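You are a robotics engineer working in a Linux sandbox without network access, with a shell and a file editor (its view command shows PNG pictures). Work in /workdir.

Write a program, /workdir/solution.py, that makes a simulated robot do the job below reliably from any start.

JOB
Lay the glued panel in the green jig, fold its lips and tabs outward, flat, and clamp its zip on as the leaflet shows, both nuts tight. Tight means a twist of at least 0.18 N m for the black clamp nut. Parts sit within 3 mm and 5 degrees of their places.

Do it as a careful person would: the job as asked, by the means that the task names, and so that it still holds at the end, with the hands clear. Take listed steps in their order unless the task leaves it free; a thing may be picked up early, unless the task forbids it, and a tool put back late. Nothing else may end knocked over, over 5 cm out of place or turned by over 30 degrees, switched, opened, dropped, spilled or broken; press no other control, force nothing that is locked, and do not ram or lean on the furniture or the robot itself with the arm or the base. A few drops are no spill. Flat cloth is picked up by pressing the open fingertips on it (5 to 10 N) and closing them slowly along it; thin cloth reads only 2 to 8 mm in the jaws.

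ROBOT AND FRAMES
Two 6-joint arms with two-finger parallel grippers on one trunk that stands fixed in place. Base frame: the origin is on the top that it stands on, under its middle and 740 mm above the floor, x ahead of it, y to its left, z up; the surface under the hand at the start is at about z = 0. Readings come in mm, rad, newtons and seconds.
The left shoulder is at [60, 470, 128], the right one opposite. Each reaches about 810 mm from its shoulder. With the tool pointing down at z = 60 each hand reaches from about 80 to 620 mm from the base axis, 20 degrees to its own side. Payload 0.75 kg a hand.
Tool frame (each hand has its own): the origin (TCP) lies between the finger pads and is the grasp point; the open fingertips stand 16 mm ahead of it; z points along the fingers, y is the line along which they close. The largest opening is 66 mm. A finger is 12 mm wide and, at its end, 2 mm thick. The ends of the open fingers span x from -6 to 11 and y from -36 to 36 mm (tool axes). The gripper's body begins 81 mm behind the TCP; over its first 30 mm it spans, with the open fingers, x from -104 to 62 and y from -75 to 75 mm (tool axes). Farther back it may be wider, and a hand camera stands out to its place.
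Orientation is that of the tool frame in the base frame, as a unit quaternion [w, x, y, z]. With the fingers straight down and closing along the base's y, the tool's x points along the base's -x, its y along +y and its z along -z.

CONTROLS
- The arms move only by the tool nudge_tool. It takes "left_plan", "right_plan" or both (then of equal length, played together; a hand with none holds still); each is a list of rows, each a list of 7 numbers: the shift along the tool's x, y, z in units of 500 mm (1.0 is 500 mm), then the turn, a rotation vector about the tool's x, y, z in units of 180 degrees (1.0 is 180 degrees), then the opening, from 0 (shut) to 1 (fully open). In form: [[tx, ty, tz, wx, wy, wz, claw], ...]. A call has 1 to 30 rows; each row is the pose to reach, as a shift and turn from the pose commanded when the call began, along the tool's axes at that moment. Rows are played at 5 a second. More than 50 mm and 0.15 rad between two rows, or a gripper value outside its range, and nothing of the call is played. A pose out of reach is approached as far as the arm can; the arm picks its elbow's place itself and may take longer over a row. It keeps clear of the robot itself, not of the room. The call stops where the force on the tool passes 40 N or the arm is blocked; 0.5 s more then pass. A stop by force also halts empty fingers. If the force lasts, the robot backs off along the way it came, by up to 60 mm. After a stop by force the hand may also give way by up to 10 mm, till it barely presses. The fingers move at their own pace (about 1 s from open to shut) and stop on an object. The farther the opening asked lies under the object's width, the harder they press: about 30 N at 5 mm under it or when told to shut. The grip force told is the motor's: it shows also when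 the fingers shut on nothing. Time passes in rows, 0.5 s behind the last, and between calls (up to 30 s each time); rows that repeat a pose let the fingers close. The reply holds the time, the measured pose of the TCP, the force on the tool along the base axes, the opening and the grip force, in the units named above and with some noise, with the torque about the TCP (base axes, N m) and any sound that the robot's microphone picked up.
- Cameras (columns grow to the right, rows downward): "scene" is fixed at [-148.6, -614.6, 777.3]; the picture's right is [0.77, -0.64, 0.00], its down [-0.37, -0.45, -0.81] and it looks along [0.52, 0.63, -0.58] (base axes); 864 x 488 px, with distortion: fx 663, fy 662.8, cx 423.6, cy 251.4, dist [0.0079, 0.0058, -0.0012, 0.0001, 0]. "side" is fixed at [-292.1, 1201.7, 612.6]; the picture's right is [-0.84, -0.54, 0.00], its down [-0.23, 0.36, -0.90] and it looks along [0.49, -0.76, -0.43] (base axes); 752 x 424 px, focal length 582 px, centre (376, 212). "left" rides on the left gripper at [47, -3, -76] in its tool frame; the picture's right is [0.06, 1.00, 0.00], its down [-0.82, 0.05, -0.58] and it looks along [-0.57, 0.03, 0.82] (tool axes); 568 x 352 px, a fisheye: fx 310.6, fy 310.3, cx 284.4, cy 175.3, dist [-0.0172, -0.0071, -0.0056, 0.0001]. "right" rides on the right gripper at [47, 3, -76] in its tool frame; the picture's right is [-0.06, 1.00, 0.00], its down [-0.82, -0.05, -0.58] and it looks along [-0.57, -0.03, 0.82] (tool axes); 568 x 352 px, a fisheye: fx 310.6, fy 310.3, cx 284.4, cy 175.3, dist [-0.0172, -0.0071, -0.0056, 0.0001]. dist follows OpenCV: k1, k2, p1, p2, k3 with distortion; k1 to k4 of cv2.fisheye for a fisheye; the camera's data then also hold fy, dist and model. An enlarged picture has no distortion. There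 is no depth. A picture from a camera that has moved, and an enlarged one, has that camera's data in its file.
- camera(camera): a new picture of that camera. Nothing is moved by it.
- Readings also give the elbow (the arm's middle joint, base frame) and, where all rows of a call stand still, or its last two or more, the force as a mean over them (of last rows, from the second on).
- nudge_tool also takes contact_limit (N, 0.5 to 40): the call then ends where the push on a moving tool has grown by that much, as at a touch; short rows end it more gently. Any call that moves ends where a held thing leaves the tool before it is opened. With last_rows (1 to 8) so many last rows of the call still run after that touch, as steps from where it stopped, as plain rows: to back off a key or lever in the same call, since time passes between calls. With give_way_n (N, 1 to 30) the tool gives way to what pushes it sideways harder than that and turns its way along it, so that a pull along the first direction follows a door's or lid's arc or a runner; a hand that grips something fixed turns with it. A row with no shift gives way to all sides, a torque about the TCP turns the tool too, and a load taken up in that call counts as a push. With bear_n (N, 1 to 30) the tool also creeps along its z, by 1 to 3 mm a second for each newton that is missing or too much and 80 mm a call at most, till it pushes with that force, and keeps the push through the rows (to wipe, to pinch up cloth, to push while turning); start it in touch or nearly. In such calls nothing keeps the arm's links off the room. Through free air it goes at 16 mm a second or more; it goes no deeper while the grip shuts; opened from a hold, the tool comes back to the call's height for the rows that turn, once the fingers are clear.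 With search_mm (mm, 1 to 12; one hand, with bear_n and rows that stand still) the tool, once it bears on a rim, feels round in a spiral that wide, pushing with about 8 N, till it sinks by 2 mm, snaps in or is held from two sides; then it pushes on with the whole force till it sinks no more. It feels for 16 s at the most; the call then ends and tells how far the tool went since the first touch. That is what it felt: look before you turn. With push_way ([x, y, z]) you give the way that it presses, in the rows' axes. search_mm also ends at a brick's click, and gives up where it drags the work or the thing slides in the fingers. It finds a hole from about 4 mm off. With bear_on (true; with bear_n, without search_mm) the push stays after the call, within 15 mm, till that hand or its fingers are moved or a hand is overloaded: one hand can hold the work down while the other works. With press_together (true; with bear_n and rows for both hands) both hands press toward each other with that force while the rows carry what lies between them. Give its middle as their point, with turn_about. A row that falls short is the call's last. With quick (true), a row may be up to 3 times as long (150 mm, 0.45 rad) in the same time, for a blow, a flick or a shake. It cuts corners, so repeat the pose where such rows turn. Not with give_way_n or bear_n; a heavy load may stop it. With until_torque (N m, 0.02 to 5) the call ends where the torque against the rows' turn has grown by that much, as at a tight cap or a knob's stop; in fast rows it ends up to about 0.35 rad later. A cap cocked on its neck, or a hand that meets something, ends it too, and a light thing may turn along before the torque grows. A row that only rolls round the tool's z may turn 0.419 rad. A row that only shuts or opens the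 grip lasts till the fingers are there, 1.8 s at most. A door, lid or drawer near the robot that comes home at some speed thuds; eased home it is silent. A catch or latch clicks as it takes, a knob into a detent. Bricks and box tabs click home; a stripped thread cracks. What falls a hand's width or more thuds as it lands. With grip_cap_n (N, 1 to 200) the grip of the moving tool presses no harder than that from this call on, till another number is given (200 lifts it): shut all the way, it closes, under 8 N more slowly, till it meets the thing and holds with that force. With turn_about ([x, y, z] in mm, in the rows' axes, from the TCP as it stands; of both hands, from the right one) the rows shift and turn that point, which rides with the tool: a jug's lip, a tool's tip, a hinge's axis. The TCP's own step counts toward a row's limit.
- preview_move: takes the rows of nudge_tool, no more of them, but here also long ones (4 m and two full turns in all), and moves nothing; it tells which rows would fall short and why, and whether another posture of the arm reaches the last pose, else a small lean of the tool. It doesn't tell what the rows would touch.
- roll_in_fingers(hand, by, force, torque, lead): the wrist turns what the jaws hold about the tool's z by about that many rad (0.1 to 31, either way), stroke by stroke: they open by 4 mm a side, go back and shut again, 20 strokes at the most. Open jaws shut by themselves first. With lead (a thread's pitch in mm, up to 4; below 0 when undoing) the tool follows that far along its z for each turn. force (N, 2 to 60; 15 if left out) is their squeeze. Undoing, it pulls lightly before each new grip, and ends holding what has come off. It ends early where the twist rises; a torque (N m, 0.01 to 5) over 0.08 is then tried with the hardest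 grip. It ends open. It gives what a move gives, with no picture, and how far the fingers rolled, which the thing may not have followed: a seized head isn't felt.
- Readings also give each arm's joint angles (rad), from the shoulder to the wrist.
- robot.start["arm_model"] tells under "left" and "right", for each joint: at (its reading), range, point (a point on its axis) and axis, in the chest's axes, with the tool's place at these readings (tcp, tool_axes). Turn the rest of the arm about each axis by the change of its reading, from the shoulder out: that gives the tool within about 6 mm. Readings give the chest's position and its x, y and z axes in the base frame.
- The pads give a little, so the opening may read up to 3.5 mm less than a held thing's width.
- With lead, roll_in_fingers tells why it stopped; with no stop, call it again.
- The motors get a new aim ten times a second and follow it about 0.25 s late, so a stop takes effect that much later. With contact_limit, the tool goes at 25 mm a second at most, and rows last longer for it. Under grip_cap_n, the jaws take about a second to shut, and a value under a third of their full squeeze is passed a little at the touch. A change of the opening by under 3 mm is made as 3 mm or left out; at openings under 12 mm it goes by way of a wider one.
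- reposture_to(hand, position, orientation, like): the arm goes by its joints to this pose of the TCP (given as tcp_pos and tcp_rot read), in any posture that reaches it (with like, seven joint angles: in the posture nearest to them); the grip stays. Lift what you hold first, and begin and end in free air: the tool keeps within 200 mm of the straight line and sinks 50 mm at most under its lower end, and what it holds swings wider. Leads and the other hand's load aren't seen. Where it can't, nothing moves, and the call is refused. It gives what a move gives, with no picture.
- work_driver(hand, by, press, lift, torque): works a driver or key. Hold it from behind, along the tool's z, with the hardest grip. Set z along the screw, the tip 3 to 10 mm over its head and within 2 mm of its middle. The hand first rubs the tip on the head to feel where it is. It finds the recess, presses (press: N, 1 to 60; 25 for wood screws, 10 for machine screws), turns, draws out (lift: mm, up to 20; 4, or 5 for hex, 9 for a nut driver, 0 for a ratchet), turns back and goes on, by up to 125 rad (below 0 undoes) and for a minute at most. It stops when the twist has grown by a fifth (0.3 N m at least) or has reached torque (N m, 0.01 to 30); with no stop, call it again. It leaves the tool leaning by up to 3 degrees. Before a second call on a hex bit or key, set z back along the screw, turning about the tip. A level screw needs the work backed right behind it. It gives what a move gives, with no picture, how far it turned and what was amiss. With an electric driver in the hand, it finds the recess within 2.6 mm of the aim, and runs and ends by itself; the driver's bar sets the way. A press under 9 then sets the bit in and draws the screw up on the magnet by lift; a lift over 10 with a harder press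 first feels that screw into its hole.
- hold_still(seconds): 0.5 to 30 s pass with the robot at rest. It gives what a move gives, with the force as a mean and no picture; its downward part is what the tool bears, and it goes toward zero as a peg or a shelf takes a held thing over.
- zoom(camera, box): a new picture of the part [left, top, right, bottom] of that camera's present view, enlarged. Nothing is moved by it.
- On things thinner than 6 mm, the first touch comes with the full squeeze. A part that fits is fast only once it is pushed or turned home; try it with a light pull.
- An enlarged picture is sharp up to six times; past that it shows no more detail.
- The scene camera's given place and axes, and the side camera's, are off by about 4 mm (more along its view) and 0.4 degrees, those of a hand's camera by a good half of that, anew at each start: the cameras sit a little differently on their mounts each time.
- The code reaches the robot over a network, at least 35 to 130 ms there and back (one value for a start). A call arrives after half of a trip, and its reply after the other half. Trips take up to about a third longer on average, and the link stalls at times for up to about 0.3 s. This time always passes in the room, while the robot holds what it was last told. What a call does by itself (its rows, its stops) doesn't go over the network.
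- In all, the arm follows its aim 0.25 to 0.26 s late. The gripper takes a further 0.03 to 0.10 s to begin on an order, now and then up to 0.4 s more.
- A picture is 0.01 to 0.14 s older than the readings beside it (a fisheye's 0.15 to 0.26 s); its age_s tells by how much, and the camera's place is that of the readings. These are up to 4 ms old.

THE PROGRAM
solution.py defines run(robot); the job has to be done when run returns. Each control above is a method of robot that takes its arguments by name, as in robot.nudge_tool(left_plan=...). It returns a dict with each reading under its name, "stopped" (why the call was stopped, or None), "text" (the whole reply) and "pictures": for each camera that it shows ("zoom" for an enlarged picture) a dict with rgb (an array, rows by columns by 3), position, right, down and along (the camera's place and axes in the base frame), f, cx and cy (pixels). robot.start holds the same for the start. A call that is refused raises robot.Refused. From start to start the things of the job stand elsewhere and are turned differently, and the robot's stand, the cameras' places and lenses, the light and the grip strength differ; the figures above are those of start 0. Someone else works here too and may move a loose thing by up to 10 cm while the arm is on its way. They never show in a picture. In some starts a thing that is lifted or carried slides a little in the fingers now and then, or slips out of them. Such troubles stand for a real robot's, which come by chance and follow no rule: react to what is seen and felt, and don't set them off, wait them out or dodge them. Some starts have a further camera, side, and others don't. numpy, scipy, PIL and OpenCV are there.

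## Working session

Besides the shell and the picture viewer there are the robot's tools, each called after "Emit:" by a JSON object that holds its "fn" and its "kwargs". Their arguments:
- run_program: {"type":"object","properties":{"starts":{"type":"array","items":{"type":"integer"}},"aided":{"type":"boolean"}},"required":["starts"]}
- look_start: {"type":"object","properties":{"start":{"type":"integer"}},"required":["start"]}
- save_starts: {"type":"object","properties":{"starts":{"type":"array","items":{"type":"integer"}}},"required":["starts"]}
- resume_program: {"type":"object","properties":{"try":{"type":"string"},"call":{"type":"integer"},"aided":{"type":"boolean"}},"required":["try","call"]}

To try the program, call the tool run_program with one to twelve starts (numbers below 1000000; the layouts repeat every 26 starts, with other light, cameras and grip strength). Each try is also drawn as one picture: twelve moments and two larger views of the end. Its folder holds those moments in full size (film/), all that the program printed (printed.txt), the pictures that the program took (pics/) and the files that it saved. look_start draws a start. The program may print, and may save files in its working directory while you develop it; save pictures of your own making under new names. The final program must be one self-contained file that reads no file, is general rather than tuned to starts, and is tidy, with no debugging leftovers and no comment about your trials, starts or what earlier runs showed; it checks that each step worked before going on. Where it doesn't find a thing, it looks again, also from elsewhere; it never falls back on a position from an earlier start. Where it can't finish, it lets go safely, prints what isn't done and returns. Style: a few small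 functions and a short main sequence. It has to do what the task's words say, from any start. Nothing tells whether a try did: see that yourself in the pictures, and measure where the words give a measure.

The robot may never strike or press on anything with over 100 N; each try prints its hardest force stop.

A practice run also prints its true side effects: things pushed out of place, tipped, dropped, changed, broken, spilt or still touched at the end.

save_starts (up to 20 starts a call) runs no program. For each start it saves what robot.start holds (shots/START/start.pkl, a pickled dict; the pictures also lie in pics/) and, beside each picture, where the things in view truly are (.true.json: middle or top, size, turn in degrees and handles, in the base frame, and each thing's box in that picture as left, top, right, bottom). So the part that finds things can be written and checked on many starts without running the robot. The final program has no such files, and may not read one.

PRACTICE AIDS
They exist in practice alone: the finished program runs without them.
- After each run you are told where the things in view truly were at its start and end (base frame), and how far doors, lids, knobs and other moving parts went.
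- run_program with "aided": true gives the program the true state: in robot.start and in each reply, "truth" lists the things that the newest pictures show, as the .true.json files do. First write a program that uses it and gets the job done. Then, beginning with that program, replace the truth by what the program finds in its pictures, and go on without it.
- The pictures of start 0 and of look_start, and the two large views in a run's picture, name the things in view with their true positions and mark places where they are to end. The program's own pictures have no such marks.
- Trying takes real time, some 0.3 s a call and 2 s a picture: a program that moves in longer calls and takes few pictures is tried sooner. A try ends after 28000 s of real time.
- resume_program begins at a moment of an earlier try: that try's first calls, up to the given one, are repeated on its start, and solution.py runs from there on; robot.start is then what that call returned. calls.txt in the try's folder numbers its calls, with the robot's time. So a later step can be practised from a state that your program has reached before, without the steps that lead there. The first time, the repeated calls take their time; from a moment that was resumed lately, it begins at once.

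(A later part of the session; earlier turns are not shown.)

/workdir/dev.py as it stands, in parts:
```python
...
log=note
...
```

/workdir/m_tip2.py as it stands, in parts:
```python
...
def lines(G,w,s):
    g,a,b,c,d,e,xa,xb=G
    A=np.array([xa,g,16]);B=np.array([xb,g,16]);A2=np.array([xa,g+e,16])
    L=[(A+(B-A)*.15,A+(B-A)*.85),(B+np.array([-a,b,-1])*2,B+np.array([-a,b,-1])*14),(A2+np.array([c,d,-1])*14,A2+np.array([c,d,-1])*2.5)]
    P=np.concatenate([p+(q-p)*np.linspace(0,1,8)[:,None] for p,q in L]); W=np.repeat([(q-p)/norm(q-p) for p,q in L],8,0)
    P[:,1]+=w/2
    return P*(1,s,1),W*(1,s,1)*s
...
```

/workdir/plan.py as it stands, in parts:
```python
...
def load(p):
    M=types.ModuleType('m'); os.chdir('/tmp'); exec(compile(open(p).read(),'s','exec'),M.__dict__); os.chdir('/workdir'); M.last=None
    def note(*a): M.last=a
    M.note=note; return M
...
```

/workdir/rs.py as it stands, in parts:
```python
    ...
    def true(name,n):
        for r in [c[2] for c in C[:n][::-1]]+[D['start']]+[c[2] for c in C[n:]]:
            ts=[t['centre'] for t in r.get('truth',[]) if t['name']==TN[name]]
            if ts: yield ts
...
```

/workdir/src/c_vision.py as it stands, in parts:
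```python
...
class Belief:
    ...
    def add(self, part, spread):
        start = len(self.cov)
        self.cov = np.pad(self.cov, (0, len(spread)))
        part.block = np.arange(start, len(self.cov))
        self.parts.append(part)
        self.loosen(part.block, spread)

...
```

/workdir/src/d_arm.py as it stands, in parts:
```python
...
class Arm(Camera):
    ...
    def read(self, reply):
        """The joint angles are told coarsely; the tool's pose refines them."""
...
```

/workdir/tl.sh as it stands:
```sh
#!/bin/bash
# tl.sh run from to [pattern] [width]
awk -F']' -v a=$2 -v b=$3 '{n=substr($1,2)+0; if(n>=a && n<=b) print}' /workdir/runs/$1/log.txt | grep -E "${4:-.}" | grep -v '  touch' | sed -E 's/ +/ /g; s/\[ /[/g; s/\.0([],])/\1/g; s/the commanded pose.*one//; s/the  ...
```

```bash
cd /workdir && cat > q1.py <<'E'
import pickle,numpy as np
np.set_printoptions(precision=2,suppress=True,linewidth=200)
D=pickle.load(open('runs/078_start237/rec.pkl','rb'))
print(np.array(D['start']['arm_model']['left']['range'])[[0,1,3,4,5,6]].T)
for i,(k,kw,r) in enumerate(D['calls']):
    if 108<i<255 and k=='nudge_tool': print(i+1,list(kw)[0],len(list(kw.values())[0]),r['left_tcp_pos'],np.array(r['left_joint angles'])[[0,1,3,4,5,6]],r['stopped'])
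E
python3 q1.py | cut -c1-170
```

```text
[[-3.05 -1.82  0.03 -3.05 -1.83 -3.05]
 [ 3.05  1.22  3.11  3.05  2.2   3.05]]
110 left_plan 4 [258.9, -17.0, 115.3] [1.16 0.6  1.06 0.05 1.44 0.42] None
111 left_plan 20 [256.2, -14.9, 190.1] [ 1.17  0.58  0.85  0.06  1.65 -1.14] None
113 left_plan 9 [219.8, -36.5, 174.7] [ 1.25  0.45  1.13  0.05  1.32 -0.68] None
115 left_plan 26 [296.9, 467.2, 205.4] [-0.07 -0.42  2.06  0.1   1.48 -0.02] None
117 left_plan 26 [196.6, -34.7, 195.1] [ 1.29  0.41  1.13  0.05  1.36 -0.62] None
119 left_plan 26 [300.2, 455.2, 200.0] [-0.02 -0.38  2.05  0.1   1.48 -0.01] None
120 right_plan 30 [300.6, 455.3, 200.5] [-0.03 -0.38  2.05  0.1   1.48 -0.01] None
121 right_plan 2 [300.7, 455.4, 200.5] [-0.03 -0.38  2.05  0.1   1.48 -0.01] None
123 right_plan 30 [301.0, 455.6, 200.8] [-0.03 -0.38  2.05  0.1   1.48 -0.01] None
124 right_plan 2 [301.0, 455.6, 200.8] [-0.03 -0.39  2.05  0.1   1.48 -0.01] None
125 left_plan 11 [249.7, 238.7, 233.3] [ 0.83 -0.23  1.81  0.07  1.51  0.85] None
127 left_plan 14 [250.4, 233.6, 230.6] [ 0.85 -0.21  1.79  0.07  1.52  0.08] None
129 left_plan 14 [254.8, 240.5, 229.3] [ 0.83 -0.21  1.8   0.06  1.52 -0.69] None
131 left_plan 20 [-76.8, 217.6, 165.1] [ 2.07 -0.23  2.03 -0.    1.32 -1.  ] None
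133 left_plan 14 [257.0, 240.1, 229.4] [ 0.83 -0.21  1.8   0.05  1.52 -1.52] None
135 left_plan 30 [259.7, 244.7, 229.3] [ 0.81 -0.21  1.8   0.06  1.52  1.21] None
136 left_plan 8 [259.7, 246.5, 229.8] [ 0.8  -0.22  1.8   0.06  1.52  1.6 ] None
138 left_plan 14 [257.9, 247.1, 229.5] [ 0.81 -0.23  1.81  0.06  1.52  2.43] None
140 left_plan 20 [389.5, 648.8, 158.6] [-0.54  0.09  1.69  0.08  1.39 -0.49] None
142 left_plan 23 [282.5, 560.2, 167.7] [-0.46 -0.38  2.16  0.09  1.35  1.16] None
144 left_plan 17 [189.7, 451.4, 133.1] [-0.99 -0.74  2.68  0.64  1.61  1.05] None
146 left_plan 30 [396.2, 647.9, 221.8] [-0.38  0.2   1.35 -0.2   1.79  0.49] None
147 left_plan 1 [396.6, 647.7, 221.9] [-0.38  0.2   1.35 -0.2   1.79  0.49] None
149 left_plan 25 [455.5, 457.4, 247.5] [ 0.04  0.03  1.47 -0.01  1.5  -0.37] None
151 left_plan 18 [403.4, 463.8, 220.4] [ 0.02 -0.08  1.69 -0.01  1.49 -1.23] None
153 left_plan 17 [378.0, 408.8, 213.3] [ 0.15 -0.1   1.73  0.07  1.54 -2.07] None
155 left_plan 21 [-33.5, 289.9, 191.6] [ 1.62 -0.44  2.2   0.43  1.58  0.77] None
157 left_plan 25 [539.0, 380.0, 212.9] [0.16 0.31 1.21 0.06 1.42 1.09] None
159 left_plan 15 [412.9, 409.0, 204.2] [ 0.14 -0.04  1.7   0.06  1.42  1.86] None
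161 left_plan 10 [408.2, 572.9, 184.3] [-0.27 -0.05  1.78 -0.02  1.3   1.48] None
163 left_plan 14 [384.3, 400.1, 211.8] [ 0.14 -0.07  1.71  0.11  1.53  2.65] None
165 left_plan 29 [315.5, 469.4, 191.8] [-0.06 -0.39  2.08  0.08  1.37  0.08] None
166 right_plan 15 [315.6, 469.4, 192.1] [-0.06 -0.39  2.08  0.08  1.37  0.08] None
168 right_plan 14 [315.7, 469.3, 192.3] [-0.06 -0.39  2.08  0.08  1.37  0.08] None
170 right_plan 14 [315.6, 469.2, 192.8] [-0.06 -0.39  2.08  0.08  1.37  0.08] None
172 right_plan 30 [315.6, 469.1, 193.0] [-0.06 -0.39  2.08  0.08  1.37  0.08] None
173 right_plan 29 [315.6, 469.1, 193.1] [-0.06 -0.39  2.08  0.08  1.37  0.08] None
175 right_plan 30 [315.5, 469.0, 193.2] [-0.06 -0.39  2.08  0.08  1.37  0.08] None
176 right_plan 8 [315.5, 469.0, 193.2] [-0.06 -0.39  2.08  0.08  1.37  0.08] None
178 right_plan 14 [315.5, 469.0, 193.2] [-0.06 -0.39  2.08  0.08  1.37  0.08] None
180 right_plan 14 [315.5, 469.0, 193.2] [-0.06 -0.39  2.08  0.08  1.37  0.08] None
182 left_plan 5 [315.5, 469.0, 193.2] [-0.06 -0.39  2.08  0.08  1.37  0.08] None
183 left_plan 4 [316.9, 467.6, 188.2] [-0.07 -0.37  2.09  0.11  1.36  0.1 ] None
184 right_plan 5 [317.2, 467.6, 187.7] [-0.07 -0.37  2.09  0.11  1.36  0.1 ] None
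185 right_plan 4 [317.0, 467.7, 187.3] [-0.07 -0.37  2.09  0.11  1.36  0.1 ] None
186 right_plan 29 [316.2, 467.7, 185.9] [-0.07 -0.37  2.09  0.11  1.36  0.1 ] None
188 left_plan 26 [236.4, 80.9, 164.3] [ 1.    0.29  1.44  0.32  1.5  -0.89] None
190 left_plan 11 [319.3, 20.5, 184.7] [ 0.99  0.44  1.12  0.16  1.4  -0.83] None
192 left_plan 25 [388.3, 507.4, 252.1] [ 0.02 -0.24  1.78 -0.23  1.4   0.2 ] None
193 right_plan 17 [388.5, 507.8, 253.1] [ 0.02 -0.24  1.77 -0.23  1.4   0.2 ] None
195 left_plan 10 [334.9, 526.1, 184.3] [-0.05 -0.25  2.   -0.22  1.4   0.19] None
196 right_plan 23 [334.8, 526.0, 184.8] [-0.05 -0.25  2.   -0.22  1.4   0.19] None
198 left_plan 9 [320.0, 521.3, 184.5] [-0.03 -0.26  2.01 -0.22  1.47  0.18] None
199 right_plan 9 [320.1, 521.3, 184.7] [-0.03 -0.26  2.01 -0.22  1.47  0.18] None
201 right_plan 30 [320.3, 521.2, 185.6] [-0.03 -0.26  2.01 -0.22  1.47  0.18] None
202 right_plan 5 [320.3, 521.2, 185.7] [-0.03 -0.26  2.01 -0.22  1.47  0.18] None
203 left_plan 15 [295.7, 353.4, 169.9] [ 0.56 -0.13  1.95 -0.13  1.58  0.75] None
205 right_plan 9 [296.0, 353.3, 170.3] [ 0.56 -0.13  1.94 -0.13  1.58  0.75] None
206 left_plan 15 [318.7, 318.7, 210.4] [ 0.58 -0.17  1.82 -0.07  1.53 -0.03] None
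208 right_plan 11 [319.5, 318.3, 211.2] [ 0.58 -0.17  1.82 -0.07  1.53 -0.03] None
209 left_plan 15 [307.9, 298.1, 221.5] [ 0.58 -0.18  1.79  0.04  1.54 -0.71] None
211 right_plan 11 [307.9, 298.3, 221.6] [ 0.58 -0.18  1.79  0.04  1.54 -0.71] None
212 left_plan 24 [15.2, 315.0, 197.5] [ 1.43 -0.65  2.28  0.34  1.61 -1.35] None
214 right_plan 8 [15.3, 314.7, 198.3] [ 1.43 -0.65  2.28  0.34  1.61 -1.35] None
215 left_plan 13 [-11.8, 359.5, 217.0] [ 1.65 -0.71  2.25  0.33  1.77 -0.87] None
217 left_plan 13 [-127.7, 442.8, 214.0] [ 2.54 -0.79  2.33  0.44  1.38 -0.46] None
219 left_plan 23 [276.1, 153.1, 149.1] [ 1.02  0.06  1.77 -0.1   1.23 -1.3 ] None
221 left_plan 30 [270.3, 155.4, 117.0] [ 1.03  0.12  1.8  -0.09  1.21  1.12] None
222 left_plan 10 [281.1, 165.1, 138.7] [ 1.    0.06  1.8  -0.11  1.23  1.68] None
224 left_plan 19 [243.1, 206.0, 143.1] [ 1.    0.05  1.81 -0.06  1.49  2.48] None
226 left_plan 15 [355.8, 563.8, 179.0] [-0.12 -0.13  1.92 -0.29  1.41  1.55] None
228 left_plan 22 [379.3, 553.5, 102.4] [-0.24  0.18  1.79 -0.03  1.46 -0.02] None
230 left_plan 21 [356.6, 506.9, 158.0] [-0.1  -0.13  1.96 -0.03  1.37  1.61] None
232 left_plan 21 [240.6, 416.6, 88.7] [-0.52 -0.57  2.78  0.86  1.12  1.12] None
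234 left_plan 30 [286.0, 517.5, 254.6] [-0.62  0.01  1.79  0.61  2.19  1.48] None
235 left_plan 2 [287.2, 515.7, 255.3] [-0.62  0.01  1.79  0.61  2.19  1.49] None
250 left_plan 5 [288.4, 515.6, 256.1] [-0.61  0.01  1.78  0.61  2.19  1.49] None
251 right_plan 5 [288.5, 515.6, 256.1] [-0.61  0.01  1.78  0.61  2.19  1.49] None
252 right_plan 4 [288.5, 515.6, 256.2] [-0.61  0.01  1.78  0.61  2.19  1.49] None
253 left_plan 5 [288.6, 515.7, 256.2] [-0.61  0.01  1.78  0.61  2.19  1.49] None
254 right_plan 5 [288.7, 515.7, 256.3] [-0.61  0.01  1.78  0.61  2.19  1.49] None
255 right_plan 4 [288.7, 515.7, 256.3] [-0.61  0.01  1.78  0.61  2.19  1.49] None
```

```bash
cd /workdir && cat > q1.py <<'E'
import pickle,numpy as np
D=pickle.load(open('runs/078_start237/rec.pkl','rb'))
for i,(k,kw,r) in enumerate(D['calls']):
    if k=='nudge_tool':
        t=r['text']; first=t.split('\nt:')[0]
        if i+1 in (129,131,133,140,142,144,146,149,155,188,212,217,232,234): print(i+1,repr(first[:400]), [k for k in r if not k.startswith(('left','right'))] if i==128 else '')
E
python3 q1.py; ./tl.sh 078_start237 108 160 'recognise.*True' 150 | head -40
```

```text
129 't: 274.2\nleft_tcp_pos: [254.8, 240.5, 229.3]\nleft_tcp_rot: [0.013, 0.688, 0.725, -0.029]\nleft_contact_force: [-1.4, 1.3, -3.3]\nleft_wrist_torque: [-0.12, -0.22, 0.0]\nleft_gripper_width: 65.9\nleft_grip_force: 0.0\nleft_joint angles: [0.829, -0.213, 0.0, 1.801, 0.056, 1.524, -0.693]\nleft_elbow: [57.2, 473.9, 434.0]\nright_tcp_pos: [291.3, -464.7, 200.6]\nright_tcp_rot: [-0.007, 0.031, 0.999, 0.022]\nrig' ['stopped', 'text', 't', 'chest position', 'chest axes', 'truth', 'pictures']
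131 't: 279.6\nleft_tcp_pos: [-76.8, 217.6, 165.1]\nleft_tcp_rot: [0.009, 0.999, 0.039, -0.005]\nleft_contact_force: [-2.2, -1.9, -1.5]\nleft_wrist_torque: [-0.11, -0.02, -0.03]\nleft_gripper_width: 65.9\nleft_grip_force: 0.0\nleft_joint angles: [2.068, -0.225, 0.0, 2.028, -0.002, 1.319, -0.998]\nleft_elbow: [64.1, 478.0, 434.0]\nright_tcp_pos: [291.3, -464.7, 200.8]\nright_tcp_rot: [-0.006, 0.03, 0.999, 0.022]\n' 
133 't: 283.5\nleft_tcp_pos: [257.0, 240.1, 229.4]\nleft_tcp_rot: [0.027, 0.921, 0.387, -0.019]\nleft_contact_force: [1.0, -2.2, -0.7]\nleft_wrist_torque: [0.06, 0.17, -0.03]\nleft_gripper_width: 65.9\nleft_grip_force: 0.0\nleft_joint angles: [0.826, -0.211, 0.0, 1.799, 0.054, 1.517, -1.522]\nleft_elbow: [57.1, 474.0, 434.0]\nright_tcp_pos: [291.2, -464.6, 200.9]\nright_tcp_rot: [-0.006, 0.03, 0.999, 0.022]\nrigh' 
140 't: 302.0\nleft_tcp_pos: [389.5, 648.8, 158.6]\nleft_tcp_rot: [0.007, -0.032, 0.999, -0.042]\nleft_contact_force: [3.8, 0.5, 0.8]\nleft_wrist_torque: [-0.05, 0.22, 0.02]\nleft_gripper_width: 65.9\nleft_grip_force: 0.0\nleft_joint angles: [-0.539, 0.094, 0.0, 1.691, 0.08, 1.388, -0.492]\nleft_elbow: [135.2, 515.0, 421.3]\nright_tcp_pos: [291.0, -464.8, 201.1]\nright_tcp_rot: [-0.005, 0.03, 0.999, 0.022]\nright' 
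142 't: 307.8\nleft_tcp_pos: [282.5, 560.2, 167.7]\nleft_tcp_rot: [0.007, 0.729, -0.683, 0.043]\nleft_contact_force: [2.2, 2.4, 1.2]\nleft_wrist_torque: [-0.08, 0.04, -0.02]\nleft_gripper_width: 65.9\nleft_grip_force: 0.1\nleft_joint angles: [-0.457, -0.384, 0.0, 2.162, 0.089, 1.349, 1.159]\nleft_elbow: [9.1, 445.1, 428.1]\nright_tcp_pos: [290.9, -464.7, 201.2]\nright_tcp_rot: [-0.005, 0.03, 0.999, 0.022]\nright_' 
144 't: 310.8\nleft_tcp_pos: [189.7, 451.4, 133.1]\nleft_tcp_rot: [0.202, 0.82, -0.443, 0.301]\nleft_contact_force: [7.2, 7.6, 1.0]\nleft_wrist_torque: [0.28, 0.0, 0.16]\nleft_gripper_width: 65.9\nleft_grip_force: 0.0\nleft_joint angles: [-0.99, -0.74, 0.0, 2.684, 0.635, 1.607, 1.049]\nleft_elbow: [-27.0, 338.0, 389.9]\nleft hand out of reach, approached as far as the arm can: row 9 (row 9: the arm would meet t' 
146 't: 318.0\nleft_tcp_pos: [396.2, 647.9, 221.8]\nleft_tcp_rot: [-0.097, -0.43, 0.891, 0.106]\nleft_contact_force: [-13.4, -4.7, -4.4]\nleft_mean force: [-12.17, -4.72, -5.23]\nleft_wrist_torque: [-0.1, 0.05, 0.02]\nleft_gripper_width: 65.9\nleft_grip_force: 0.1\nleft_joint angles: [-0.382, 0.204, 0.0, 1.354, -0.204, 1.791, 0.494]\nleft_elbow: [171.1, 515.2, 410.2]\nright_tcp_pos: [290.9, -464.8, 201.3]\nright_' 
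149 't: 324.7\nleft_tcp_pos: [455.5, 457.4, 247.5]\nleft_tcp_rot: [0.065, 0.202, 0.977, 0.015]\nleft_contact_force: [5.8, 0.7, 4.6]\nleft_wrist_torque: [-0.05, 0.31, 0.0]\nleft_gripper_width: 65.9\nleft_grip_force: 0.1\nleft_joint angles: [0.035, 0.033, 0.0, 1.471, -0.007, 1.503, -0.374]\nleft_elbow: [129.0, 467.9, 426.0]\nright_tcp_pos: [290.9, -464.7, 201.3]\nright_tcp_rot: [-0.005, 0.03, 0.999, 0.022]\nright_c' 
155 't: 339.4\nleft_tcp_pos: [-33.5, 289.9, 191.6]\nleft_tcp_rot: [-0.232, 0.388, 0.892, 0.009]\nleft_contact_force: [-1.6, 1.3, -4.6]\nleft_wrist_torque: [-0.17, -0.07, 0.07]\nleft_gripper_width: 65.9\nleft_grip_force: 0.0\nleft_joint angles: [1.625, -0.443, 0.0, 2.197, 0.431, 1.581, 0.766]\nleft_elbow: [63.9, 545.0, 425.1]\nright_tcp_pos: [290.8, -464.7, 201.4]\nright_tcp_rot: [-0.004, 0.03, 0.999, 0.022]\nrigh' 
188 't: 426.3\nleft_tcp_pos: [236.4, 80.9, 164.3]\nleft_tcp_rot: [-0.051, 0.788, 0.593, -0.157]\nleft_contact_force: [-5.8, 7.9, -5.7]\nleft_wrist_torque: [-0.17, -0.23, 0.08]\nleft_gripper_width: 65.9\nleft_grip_force: 0.1\nleft_joint angles: [0.997, 0.286, 0.0, 1.438, 0.321, 1.504, -0.89]\nleft_elbow: [137.1, 351.0, 399.1]\nright_tcp_pos: [291.2, -470.7, 201.1]\nright_tcp_rot: [-0.008, 0.041, 0.999, 0.02]\nrigh' 
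212 't: 486.9\nleft_tcp_pos: [15.2, 315.0, 197.5]\nleft_tcp_rot: [-0.052, 0.969, 0.178, -0.166]\nleft_contact_force: [-1.7, 0.0, -5.7]\nleft_wrist_torque: [-0.22, -0.05, 0.11]\nleft_gripper_width: 65.9\nleft_grip_force: 0.0\nleft_joint angles: [1.431, -0.651, 0.0, 2.281, 0.337, 1.606, -1.351]\nleft_elbow: [41.1, 603.0, 403.1]\nright_tcp_pos: [278.7, -548.1, 204.3]\nright_tcp_rot: [0.001, 0.194, 0.981, 0.015]\nrig' 
217 't: 496.2\nleft_tcp_pos: [-127.7, 442.8, 214.0]\nleft_tcp_rot: [-0.133, 0.967, 0.086, -0.201]\nleft_contact_force: [-3.9, 0.0, -5.6]\nleft_wrist_torque: [-0.22, 0.19, 0.12]\nleft_gripper_width: 65.9\nleft_grip_force: 0.3\nleft_joint angles: [2.543, -0.794, 0.0, 2.332, 0.438, 1.384, -0.456]\nleft_elbow: [202.0, 567.0, 381.1]\nright_tcp_pos: [279.4, -475.1, 206.2]\nright_tcp_rot: [0.003, 0.072, 0.997, 0.006]\nr' 
232 't: 535.6\nleft_tcp_pos: [240.6, 416.6, 88.7]\nleft_tcp_rot: [0.184, 0.809, -0.459, 0.318]\nleft_contact_force: [7.6, 4.2, 0.3]\nleft_wrist_torque: [-0.11, 0.11, -0.18]\nleft_gripper_width: 65.9\nleft_grip_force: 0.2\nleft_joint angles: [-0.524, -0.574, 0.0, 2.779, 0.862, 1.119, 1.117]\nleft_elbow: [-38.1, 413.1, 412.0]\nleft hand out of reach, approached as far as the arm can: row 15 (row 15: the arm would' 
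234 't: 540.8\nleft_tcp_pos: [286.0, 517.5, 254.6]\nleft_tcp_rot: [0.478, 0.728, -0.48, 0.105]\nleft_contact_force: [-8.5, -6.4, -3.8]\nleft_wrist_torque: [0.17, -0.24, 0.16]\nleft_gripper_width: 65.9\nleft_grip_force: 0.1\nleft_joint angles: [-0.623, 0.009, 0.0, 1.794, 0.609, 2.185, 1.482]\nleft_elbow: [110.0, 506.0, 427.9]\nleft hand out of reach, approached as far as the arm can: row 21 (row 21: joint 5 at i' 
[112] recognise zip left 12.6 106/118 e5/12 s-0.63 True [230.2 -59.95 -0.23 1.98 -2.43 66.97]
[116] recognise zip scene 0.4 117/140 e9/24 s0.10 True [228.48 -52.47 14.01 -0.13 0.71 66.93]
[116] recognise zip scene 0.4 93/140 e7/24 s0.11 True [273.53 -71.72 13.71 0.12 0.4 66.95]
[116] recognise zip scene 14.0 82/140 e10/24 s1.09 True [-13.12 -97.57 16.44 -1.1 -1.37 -19.1 ]
[116] recognise zip scene 15.7 84/140 e7/24 s1.17 True [-28.87 -144.19 16.27 -0.27 -1.16 -19.02]
[126] recognise zip left 19.7 57/66 e0/0 s0.98 True [241.79 -47.82 23.47 -2.34 4.39 66.34]
[126] recognise zip left 18.6 56/65 e0/0 s0.94 True [280.24 -63.8 23.07 -0.81 5.15 65.11]
[126] recognise zip left 18.2 55/64 e0/0 s0.94 True [214.37 -34.89 22.97 -3.15 3.64 67.41]
[126] recognise zip left 0.0 42/80 e0/0 s0.00 True [212.5 564.46 13.91 -0.01 0.01 -90.04]
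[126] recognise zip left 0.0 42/80 e0/0 s0.00 True [240. 564.45 13.91 -0.01 0.01 -90.04]
[130] recognise zip left 47.5 117/140 e15/24 s1.54 True [232.67 -48.26 18.44 -1.2 9.78 62.86]
[130] recognise zip left 0.5 60/140 e7/24 s0.11 True [271.16 -74.3 15.59 -1.18 0.01 68.34]
[130] recognise zip left 49.8 117/140 e15/24 s1.52 True [232.46 -46.93 18.44 -0.97 9.88 62.68]
[130] recognise zip left 3.4 60/140 e7/24 s0.12 True [271.2 -74.02 14.95 -1.38 -0.15 68.65]
[130] recognise zip left 1.0 41/69 e0/0 s-0.21 True [-65.38 212.51 12. -0.62 -1.21 0.45]
[139] recognise zip left 0.1 70/140 e12/24 s0.02 True [276.26 562.26 13.74 -0.18 0.23 -89.81]
[139] recognise zip left 2.9 70/140 e12/24 s-0.02 True [277.96 564.2 11.99 -0.58 0.56 -89.26]
[139] recognise zip left 4.5 71/140 e13/24 s-0.04 True [374.8 655.01 19.89 0.05 0.41 -0.02]
[139] recognise zip left 3.6 70/140 e12/24 s0.04 True [275.15 559.96 15.21 0.11 -0.1 -90.26]
[139] recognise zip left 5.1 55/89 e0/0 s-0.47 True [-67.3 242.51 9.73 -0.07 -2.85 0.15]
[139] recognise zip left 5.3 52/93 e5/12 s-0.34 True [-67.86 181.27 10.04 -0.61 -1.92 0.82]
[145] recognise zip left 10.4 63/71 e9/12 s-0.69 True [-71.78 236. 7.85 0.75 -3.86 -0.77]
[145] recognise zip left 11.7 66/75 e8/12 s-0.65 True [-76.37 224.52 4.85 2.08 -3.4 -2.51]
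[154] recognise zip left 2.6 78/89 e12/12 s-0.34 True [218.76 -69.68 14.49 1.38 -1.06 66.23]
[154] recognise zip left 5.7 76/90 e11/12 s-0.34 True [217.09 -71. 13.7 1.07 -1.16 66.89]
[154] recognise zip left 5.3 55/140 e11/24 s-0.07 True [-134.99 162.01 9.9 4.75 -3.1 -60.35]
[154] recognise zip left 8.4 54/140 e10/24 s-0.06 True [-123.51 168.5 15.68 5.19 -2.95 -60.28]
[154] recognise zip left 2.3 64/140 e6/24 s-0.06 True [-123.81 42.43 18.67 2.02 -1.57 -53.83]
[160] recognise zip left 0.0 62/116 e12/12 s0.00 True [379.66 567.44 13.7 -0.09 0.08 -90.15]
[160] recognise zip left 3.2 62/116 e12/12 s0.01 True [378.65 566.57 14.92 0.19 -0.24 -90.4 ]
```

```bash
cd /workdir && cat > q1.py <<'E'
import pickle,numpy as np,glob,re,collections
D=pickle.load(open('runs/078_start237/rec.pkl','rb'))
for i,(k,kw,r) in enumerate(D['calls']):
    if k=='nudge_tool' and 'out of reach' in r['text']:
        print(i+1,len(kw.get('left_plan',kw.get('right_plan'))),[l for l in r['text'].split('\n') if 'reach' in l], r['stopped'])
E
python3 q1.py; cat > q2.py <<'E'
import json,glob,numpy as np,collections
P=collections.defaultdict(list)
for f in sorted(glob.glob('shots/*/pics/*scene*.true.json')+glob.glob('shots/*/pics/*side*.true.json')):
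    d=json.load(open(f)); d=d if isinstance(d,list) else d.get('things',d)
    for t in d:
        if 'centre' in t: P[t['name']].append(t['centre'][:2])
for k,v in P.items(): v=np.array(v); print(k,len(v),v.min(0),v.max(0))
E
python3 q2.py; ls shots; grep -l "out of reach" runs/07*/calls.txt | head
```

```text
144 17 ["left hand out of reach, approached as far as the arm can: row 9 (row 9: the arm would meet the robot's body; short by 5.0 mm and 0.017 rad)"] None
199 9 ["right hand out of reach, approached as far as the arm can: row 3 (row 3: the arm would meet the robot's body; short by 7.0 mm and 0.035 rad)"] None
232 21 ["left hand out of reach, approached as far as the arm can: row 15 (row 15: the arm would meet the robot's body; short by 12.0 mm and 0.14 rad)"] None
234 30 ['left hand out of reach, approached as far as the arm can: row 21 (row 21: joint 5 at its end (1 is at the shoulder); short by 7.0 mm and 0.07 rad)'] None
glued purse panel 26 [232. 401.] [342. 515.]
black zip 26 [ 196. -147.] [397. -34.]
white stiffener frame 26 [ 185. -205.] [375. -96.]
red press pad 26 [376.  98.] [439. 215.]
press bar 26 [440.  97.] [503. 215.]
black clamp nut 52 [102. 236.] [582. 526.]
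letter r type 22 [ 338. -511.] [ 388. -411.]
letter m type 22 [ 392. -533.] [ 442. -433.]
letter e type 22 [ 338. -467.] [ 388. -367.]
letter t type 22 [ 392. -489.] [ 442. -389.]
type board 22 [ 365. -555.] [ 415. -455.]
leaflet 24 [ 559. -555.] [637.  84.]
slotted plate 26 [ 320. -365.] [ 370. -265.]
plate rest 20 [ 370. -365.] [ 370. -315.]
lower window lip 20 [268. 401.] [366. 511.]
upper window lip 16 [269. 399.] [357. 508.]
zip rest 4 [ 219. -161.] [ 296. -119.]
bar rest 4 [470. 115.] [470. 115.]
panel rest 4 [244. 412.] [298. 433.]
first end tab 4 [275. 503.] [306. 518.]
second end tab 2 [274. 347.] [274. 347.]
0
1
10
11
12
2
3
4
5
6
7
8
9
```

View /workdir/start0/pics/000_scene.png

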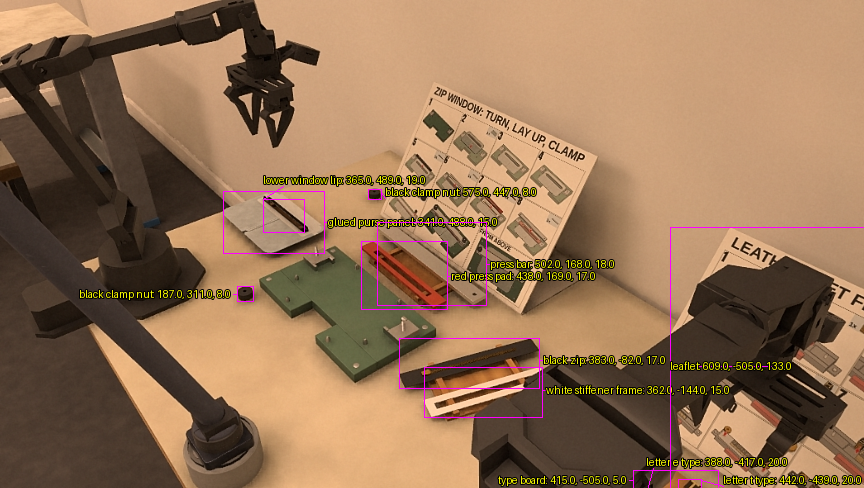

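```bash
cd /workdir && cat > q3.py <<'E'
import glob,re,numpy as np,collections
L=collections.defaultdict(set)
for f in sorted(glob.glob('runs/0[5-7]*_start*/log.txt')):
    s=int(re.search(r'start(\d+)',f).group(1)); lines=open(f).read().split('\n')
    for i,l in enumerate(lines):
        if 'grasp nut' in l:
            for m in lines[i:i+25]:
                k=re.search(r'\] grip .*TRUE \[([-\d.]+), ([-\d.]+), ([-\d.]+)\]',m)
                if k:
                    x,y,z=map(float,k.groups())
                    if z<12: L[s%26].add((round(x/10)*10,round(y/10)*10))
                    break
for k in sorted(L): print(k,[(x,y,int(np.hypot(x-60,y-470))) for x,y in sorted(L[k])])
E
python3 q3.py; grep -l "out of reach" runs/*/printed.txt | head -3; cat > q4.py <<'E'
import pickle,glob
for f in sorted(glob.glob('runs/07[3478]_start*/rec.pkl')):
    D=pickle.load(open(f,'rb'))
    n=[i+1 for i,(k,kw,r) in enumerate(D['calls']) if k=='nudge_tool' and 'out of reach' in r['text']]
    if n: print(f,n)
E
python3 q4.py
```

```text
0 [(190, 310, 206), (570, 450, 510), (580, 450, 520)]
1 [(130, 340, 147), (140, 340, 152), (420, 290, 402), (580, 370, 529), (620, 410, 563)]
2 [(410, 380, 361), (470, 390, 417), (480, 470, 420), (480, 480, 420), (570, 370, 519)]
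3 [(420, 410, 364), (430, 420, 373), (440, 300, 416)]
4 [(440, 270, 429), (500, 340, 458)]
5 [(350, 290, 341), (460, 320, 427), (460, 390, 407), (460, 470, 400)]
6 [(400, 310, 375), (440, 320, 408), (450, 410, 394)]
7 [(420, 310, 393), (420, 320, 390), (430, 460, 370), (460, 370, 412)]
8 [(170, 210, 282), (180, 220, 277), (180, 230, 268), (180, 240, 259), (480, 520, 422), (480, 530, 424)]
9 [(100, 270, 203), (470, 440, 411)]
10 [(170, 360, 155), (180, 360, 162), (270, 360, 237), (500, 440, 441)]
11 [(340, 310, 322), (380, 350, 341), (430, 260, 425)]
12 [(430, 310, 403), (520, 420, 462)]
13 [(380, 460, 320), (380, 470, 320), (440, 450, 380), (450, 340, 411)]
14 [(480, 440, 421), (540, 420, 482), (540, 520, 482)]
15 [(400, 340, 364), (400, 350, 360), (570, 460, 510)]
16 [(470, 400, 415), (490, 320, 455)]
17 [(380, 410, 325), (380, 420, 323), (430, 360, 386)]
18 [(460, 460, 400), (510, 480, 450)]
19 [(490, 400, 435), (560, 440, 500)]
20 [(90, 250, 222), (370, 420, 314), (370, 430, 312)]
21 [(320, 520, 264), (400, 390, 349)]
22 [(430, 350, 388), (460, 440, 401)]
23 [(390, 400, 337), (420, 460, 360)]
24 [(560, 420, 502), (560, 470, 500)]
runs/078_start237/rec.pkl [144, 199, 232, 234]
```

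```bash
cd /workdir && ./tl.sh 078_start236 162 205 '.' 190 | head -40; ls runs/078_start236 | tr '\n' ' ' | cut -c1-1500
```

```text
[162] trouble TEST DROP 11/23 47.6 TRUE [306, -12, 30] y-65.0 t26 [21, 38]
[167] recognise frame left 0.2 13/214 e4/32 s-0.02 False [322. 62.54 14.01 -0. -0. 17.17]
[167] recognise frame left 0.3 14/214 e3/32 s-0.09 False [322.02 62.47 14.05 0. -0.01 17.17]
[167] recognise frame left 0.4 57/73 e4/16 s0.11 False [304.56 -17.44 14. -0. 0. 25. ]
[169] recognise frame scene 4.2 93/214 e12/32 s0.57 True [592.28 -161.64 15.61 -1.6 0.5 45.62]
[169] recognise frame scene 2.1 79/214 e14/32 s-0.09 True [632.97 -130.43 12.6 0.15 2.4 1.59]
[169] recognise frame scene 1.0 74/214 e9/32 s0.08 False [792.34 102.23 14.26 -0. 0.01 55. ]
[169] recognise frame scene 4.2 87/214 e9/32 s0.58 True [642.34 -211.65 15.38 1.32 1.28 44.55]
[169] recognise frame scene 6.5 94/214 e12/32 s0.57 True [596.35 -168.5 10.87 -1.85 0.43 45.69]
[169] recognise frame scene 3.8 84/214 e6/32 s0.57 False [587.56 -192.47 14.03 0. -0.01 45. ]
[169] recognise frame scene 4.3 80/214 e4/32 s0.57 False [607.51 -212.55 13.78 -0. 0. 45. ]
[169] recognise frame scene 9.4 103/214 e14/32 s0.55 True [576.94 -144.98 18.06 5.41 3.93 42.51]
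[171] recognise frame right 0.0 5/214 e0/32 s-0.02 False [576.95 -144.98 18.07 -0. -0. 42.65]
[171] recognise frame right 0.9 5/214 e1/32 s0.01 False [577.33 -144.7 18.17 -0. -0.02 42.65]
[174] recognise frame left 14.5 142/169 e7/17 s-0.00 True [307.19 -30.69 -6.69 0.93 -2.03 25.84]
[174] recognise frame left 11.0 127/188 e2/21 s-0.00 False [289.51 7.5 14.04 -0.05 0.07 30.01]
[174] recognise frame left 1.6 78/214 e4/32 s0.37 False [740.21 290.05 13.8 -0.02 -0.02 -85.01]
[174] recognise frame left 3.8 85/214 e7/32 s0.23 False [712.8 287.53 13.49 -0.01 -0.01 -85. ]
[174] recognise frame left 2.4 85/214 e7/32 s0.25 False [685.17 284.96 14.25 0. 0. -85. ]
[174] recognise frame left 3.7 79/214 e4/32 s0.33 False [769.95 292.43 14.38 0.02 0.03 -85. ]
[174] recognise frame left 7.7 99/193 e6/23 s-0.03 True [277.24 32.56 1.07 -3.5 -2.09 26.67]
[174] recognise frame left 15.6 143/169 e7/17 s0.00 True [308.37 -33.46 -6.93 0.39 -2.13 25.85]
[177] recognise frame right 0.1 3/214 e0/32 s-0.05 False [308.35 -33.43 -6.93 0. -0. 25.85]
[177] recognise frame right 41.2 191/214 e9/32 s0.06 True [302.81 -8.06 25.52 1.22 -5.65 25.64]
[180] recognise frame left 2.2 193/214 e12/32 s-0.13 False [302.85 -8.06 25.55 -0. -0. 25.68]
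[180] recognise frame left 2.1 192/214 e12/32 s-0.14 True [302.22 -7.03 25.79 0.16 -2.82 25.56]
[180] grasp frame left 0 -90 0 30
[182] pregrasp 2.1 98/144 e1/16 s0.30 [302.21 -7.04 25.78 0.16 -2.82 25.58]
[182] trouble the frame is no longer where it was 47.6 TRUE [306, -12, 30] y-65.0 t26 [21, 38]
[186] recognise frame left 0.8 171/214 e10/32 s-0.04 False [302.23 -7.01 25.8 0. 0. 25.6 ]
[186] recognise frame left 0.7 171/214 e10/32 s-0.05 False [302.24 -7.01 25.8 -0. 0. 25.6 ]
[186] recognise frame left 0.7 171/214 e10/32 s-0.05 False [302.23 -7. 25.8 0.01 0.01 25.01]
[186] recognise frame left 4.6 171/214 e10/32 s-0.05 False [314.92 -34.52 25.52 0.01 0.01 24.99]
[186] recognise frame left 1.5 136/214 e1/32 s0.03 False [289.71 17.93 25.78 0.01 0.02 24.99]
[186] recognise frame left 1.3 123/214 e1/32 s-0.03 False [327.1 -59.6 25.75 0.01 0. 25. ]
[188] recognise frame scene 3.8 96/214 e12/32 s0.54 True [593.63 -163.06 15.49 -1.26 0.8 45.27]
[188] recognise frame scene 1.9 80/214 e14/32 s-0.05 True [633.97 -134.55 11.88 0.67 2.33 2.19]
[188] recognise frame scene 4.1 88/214 e10/32 s0.57 True [643.14 -212.94 14.82 1.31 1.26 44.55]
[188] recognise frame scene 1.0 74/214 e9/32 s0.09 False [792.35 102.26 14.26 -0.01 0.02 55. ]
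[188] recognise frame scene 6.5 97/214 e12/32 s0.54 True [597.74 -169.89 10.84 -1.62 0.86 45.35]
005_calibrate.jpg 007_calibrate.jpg 009_calibrate.jpg 011_calibrate.jpg 013_calibrate.jpg 016_calibrate.jpg 018_calibrate.jpg 020_calibrate.jpg 022_calibrate.jpg 025_notch.jpg 029_examine_panel.jpg 031_pregrasp_panel.jpg 044_inhand_panel.jpg 052_inhand_panel.jpg 060_examine_panel.jpg 062_aslant_panel.jpg 081_folded.jpg 083_folded.jpg 087_examine_zip.jpg 090_examine_zip.jpg 092_pregrasp_zip.jpg 106_examine_zip.jpg 108_examine_zip.jpg 110_pregrasp_zip.jpg 122_inhand_zip.jpg 130_inhand_zip.jpg 142_examine_zip.jpg 144_aslant_zip.jpg 148_examine_frame.jpg 150_pregrasp_frame.jpg 167_examine_frame.jpg 171_examine_frame.jpg 177_examine_frame.jpg 180_examine_frame.jpg 182_pregrasp_frame.jpg 186_examine_frame.jpg 190_examine_frame.jpg 195_examine_frame.jpg 197_pregrasp_frame.jpg 201_examine_frame.jpg 203_pregrasp_frame.jpg 207_examine_frame.jpg 209_pregrasp_frame.jpg 213_examine_frame.jpg 215_pregrasp_frame.jpg 219_examine_frame.jpg 221_pregrasp_frame.jpg 225_examine_frame.jpg 227_pregrasp_frame.jpg 231_examine_frame.jpg 233_pregrasp_frame.jpg 241_examine_frame.jpg 243_pregrasp_frame.jpg 247_examine_frame.jpg 249_pregrasp_frame.jpg 263_examine_frame.jpg 265_pregrasp_frame.jpg 269_examine_frame.jpg 271_pregrasp_frame.jpg 275_examine_frame.jpg 277_pregrasp_frame.jpg 281_examine_frame.jpg 283_pregrasp_frame.jpg 287_examine_frame.jpg 289_pregrasp_frame.jpg 293_examine_frame.jpg 295_pregrasp_frame.jpg 299_examine_frame.jpg 301_pregrasp_frame.jpg 309_examine_frame.jpg 311_pregrasp_frame.jpg 
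```

```bash
cd /workdir && cat fm.py; python3 fm.py 074 | cut -c1-220; python3 fm.py 077 | cut -c1-220; python3 fm.py 073 | cut -c1-220
```

```text
import pickle,sys,glob,numpy as np
for d in sorted(glob.glob(f'runs/{sys.argv[1]}*')):
    try: R=pickle.load(open(d+'/rec.pkl','rb'))
    except Exception as e: print(d,'no rec'); continue
    ck={}
    for l in open(d+'/log.txt'):
        if 'checkpoint' in l: ck[l.split('checkpoint ')[1].strip()]=int(l[1:l.index(']')])
    a=ck.get('lay the frame')
    if not a: continue
    out=[];last=None
    for n,(k,kw,r) in enumerate(R['calls'],1):
        for t in r.get('truth',[]):
            if t['name']=='white stiffener frame' and n>=a:
                c=(t['centre'][0],t['centre'][1],t['yaw'])
                if c!=last: out.append(f'{n}:{c[0]:.0f},{c[1]:.0f},{c[2]:.0f}'); last=c
    print(d[5:], 'pad',ck.get('lay the pad'),'bar',ck.get('lay the bar'),' '.join(out[:14]), '... end', out[-1] if out else None)
074_start194 pad 227 bar 266 189:335,115,-90 ... end 189:335,115,-90
074_start195 pad 202 bar 248 165:336,116,-90 ... end 165:336,116,-90
074_start196 pad 278 bar 325 204:336,113,90 ... end 204:336,113,90
074_start197 pad 197 bar 241 161:335,113,90 ... end 161:335,113,90
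074_start198 pad 234 bar 276 163:335,115,-90 214:335,115,-89 ... end 214:335,115,-89
074_start199 pad 203 bar 244 170:335,166,-90 198:335,166,-89 ... end 198:335,166,-89
074_start200 pad 191 bar 238 157:336,116,-90 ... end 157:336,116,-90
074_start208 pad 246 bar 289 208:335,165,-90 ... end 208:335,165,-90
074_start209 pad 215 bar 271 178:335,116,-90 264:336,116,-90 ... end 264:336,116,-90
074_start210 pad 203 bar 241 159:335,115,-90 ... end 159:335,115,-90
074_start216 pad 208 bar 250 175:335,214,-90 ... end 175:335,214,-90
074_start218 pad 244 bar 290 214:285,165,-90 ... end 214:285,165,-90
077_start19 pad 231 bar 295 197:336,115,-90 288:336,115,-89 ... end 288:336,115,-89
077_start20 pad 236 bar 274 191:284,114,90 226:285,114,90 ... end 226:285,114,90
077_start45 pad 240 bar 286 211:335,114,-90 ... end 211:335,114,-90
077_start46 pad 212 bar 256 175:285,114,90 ... end 175:285,114,90
077_start47 pad 213 bar 265 180:335,115,-90 ... end 180:335,115,-90
077_start48 pad 245 bar 284 175:335,115,90 ... end 175:335,115,90
077_start49 pad 203 bar 246 166:336,115,-90 ... end 166:336,115,-90
077_start50 pad 205 bar 247 174:336,166,-90 ... end 174:336,166,-90
077_start72 pad 200 bar 244 164:285,114,90 ... end 164:285,114,90
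073_start182 pad 201 bar 244 164:335,164,-90 ... end 164:335,164,-90
073_start183 pad 241 bar 288 210:335,116,90 ... end 210:335,116,90
073_start184 pad 199 bar 255 159:335,115,-90 ... end 159:335,115,-90
073_start185 pad 224 bar 270 186:336,116,-90 ... end 186:336,116,-90
073_start186 pad 240 bar 289 204:336,115,-90 ... end 204:336,115,-90
073_start187 pad 206 bar 259 167:336,115,90 197:336,114,90 ... end 197:336,114,90
073_start188 pad 214 bar 261 184:335,115,90 256:334,115,90 ... end 256:334,115,90
073_start189 pad 198 bar 239 165:335,116,-90 ... end 165:335,116,-90
073_start190 pad 258 bar 298 188:336,215,-90 242:335,216,-90 ... end 242:335,216,-90
073_start191 pad 269 bar 311 232:337,114,-90 264:336,114,-90 ... end 264:336,114,-90
073_start192 pad 240 bar 285 203:287,165,-90 278:286,165,-90 ... end 278:286,165,-90
073_start193 pad 209 bar 253 173:335,115,90 204:335,116,90 ... end 204:335,116,90
```

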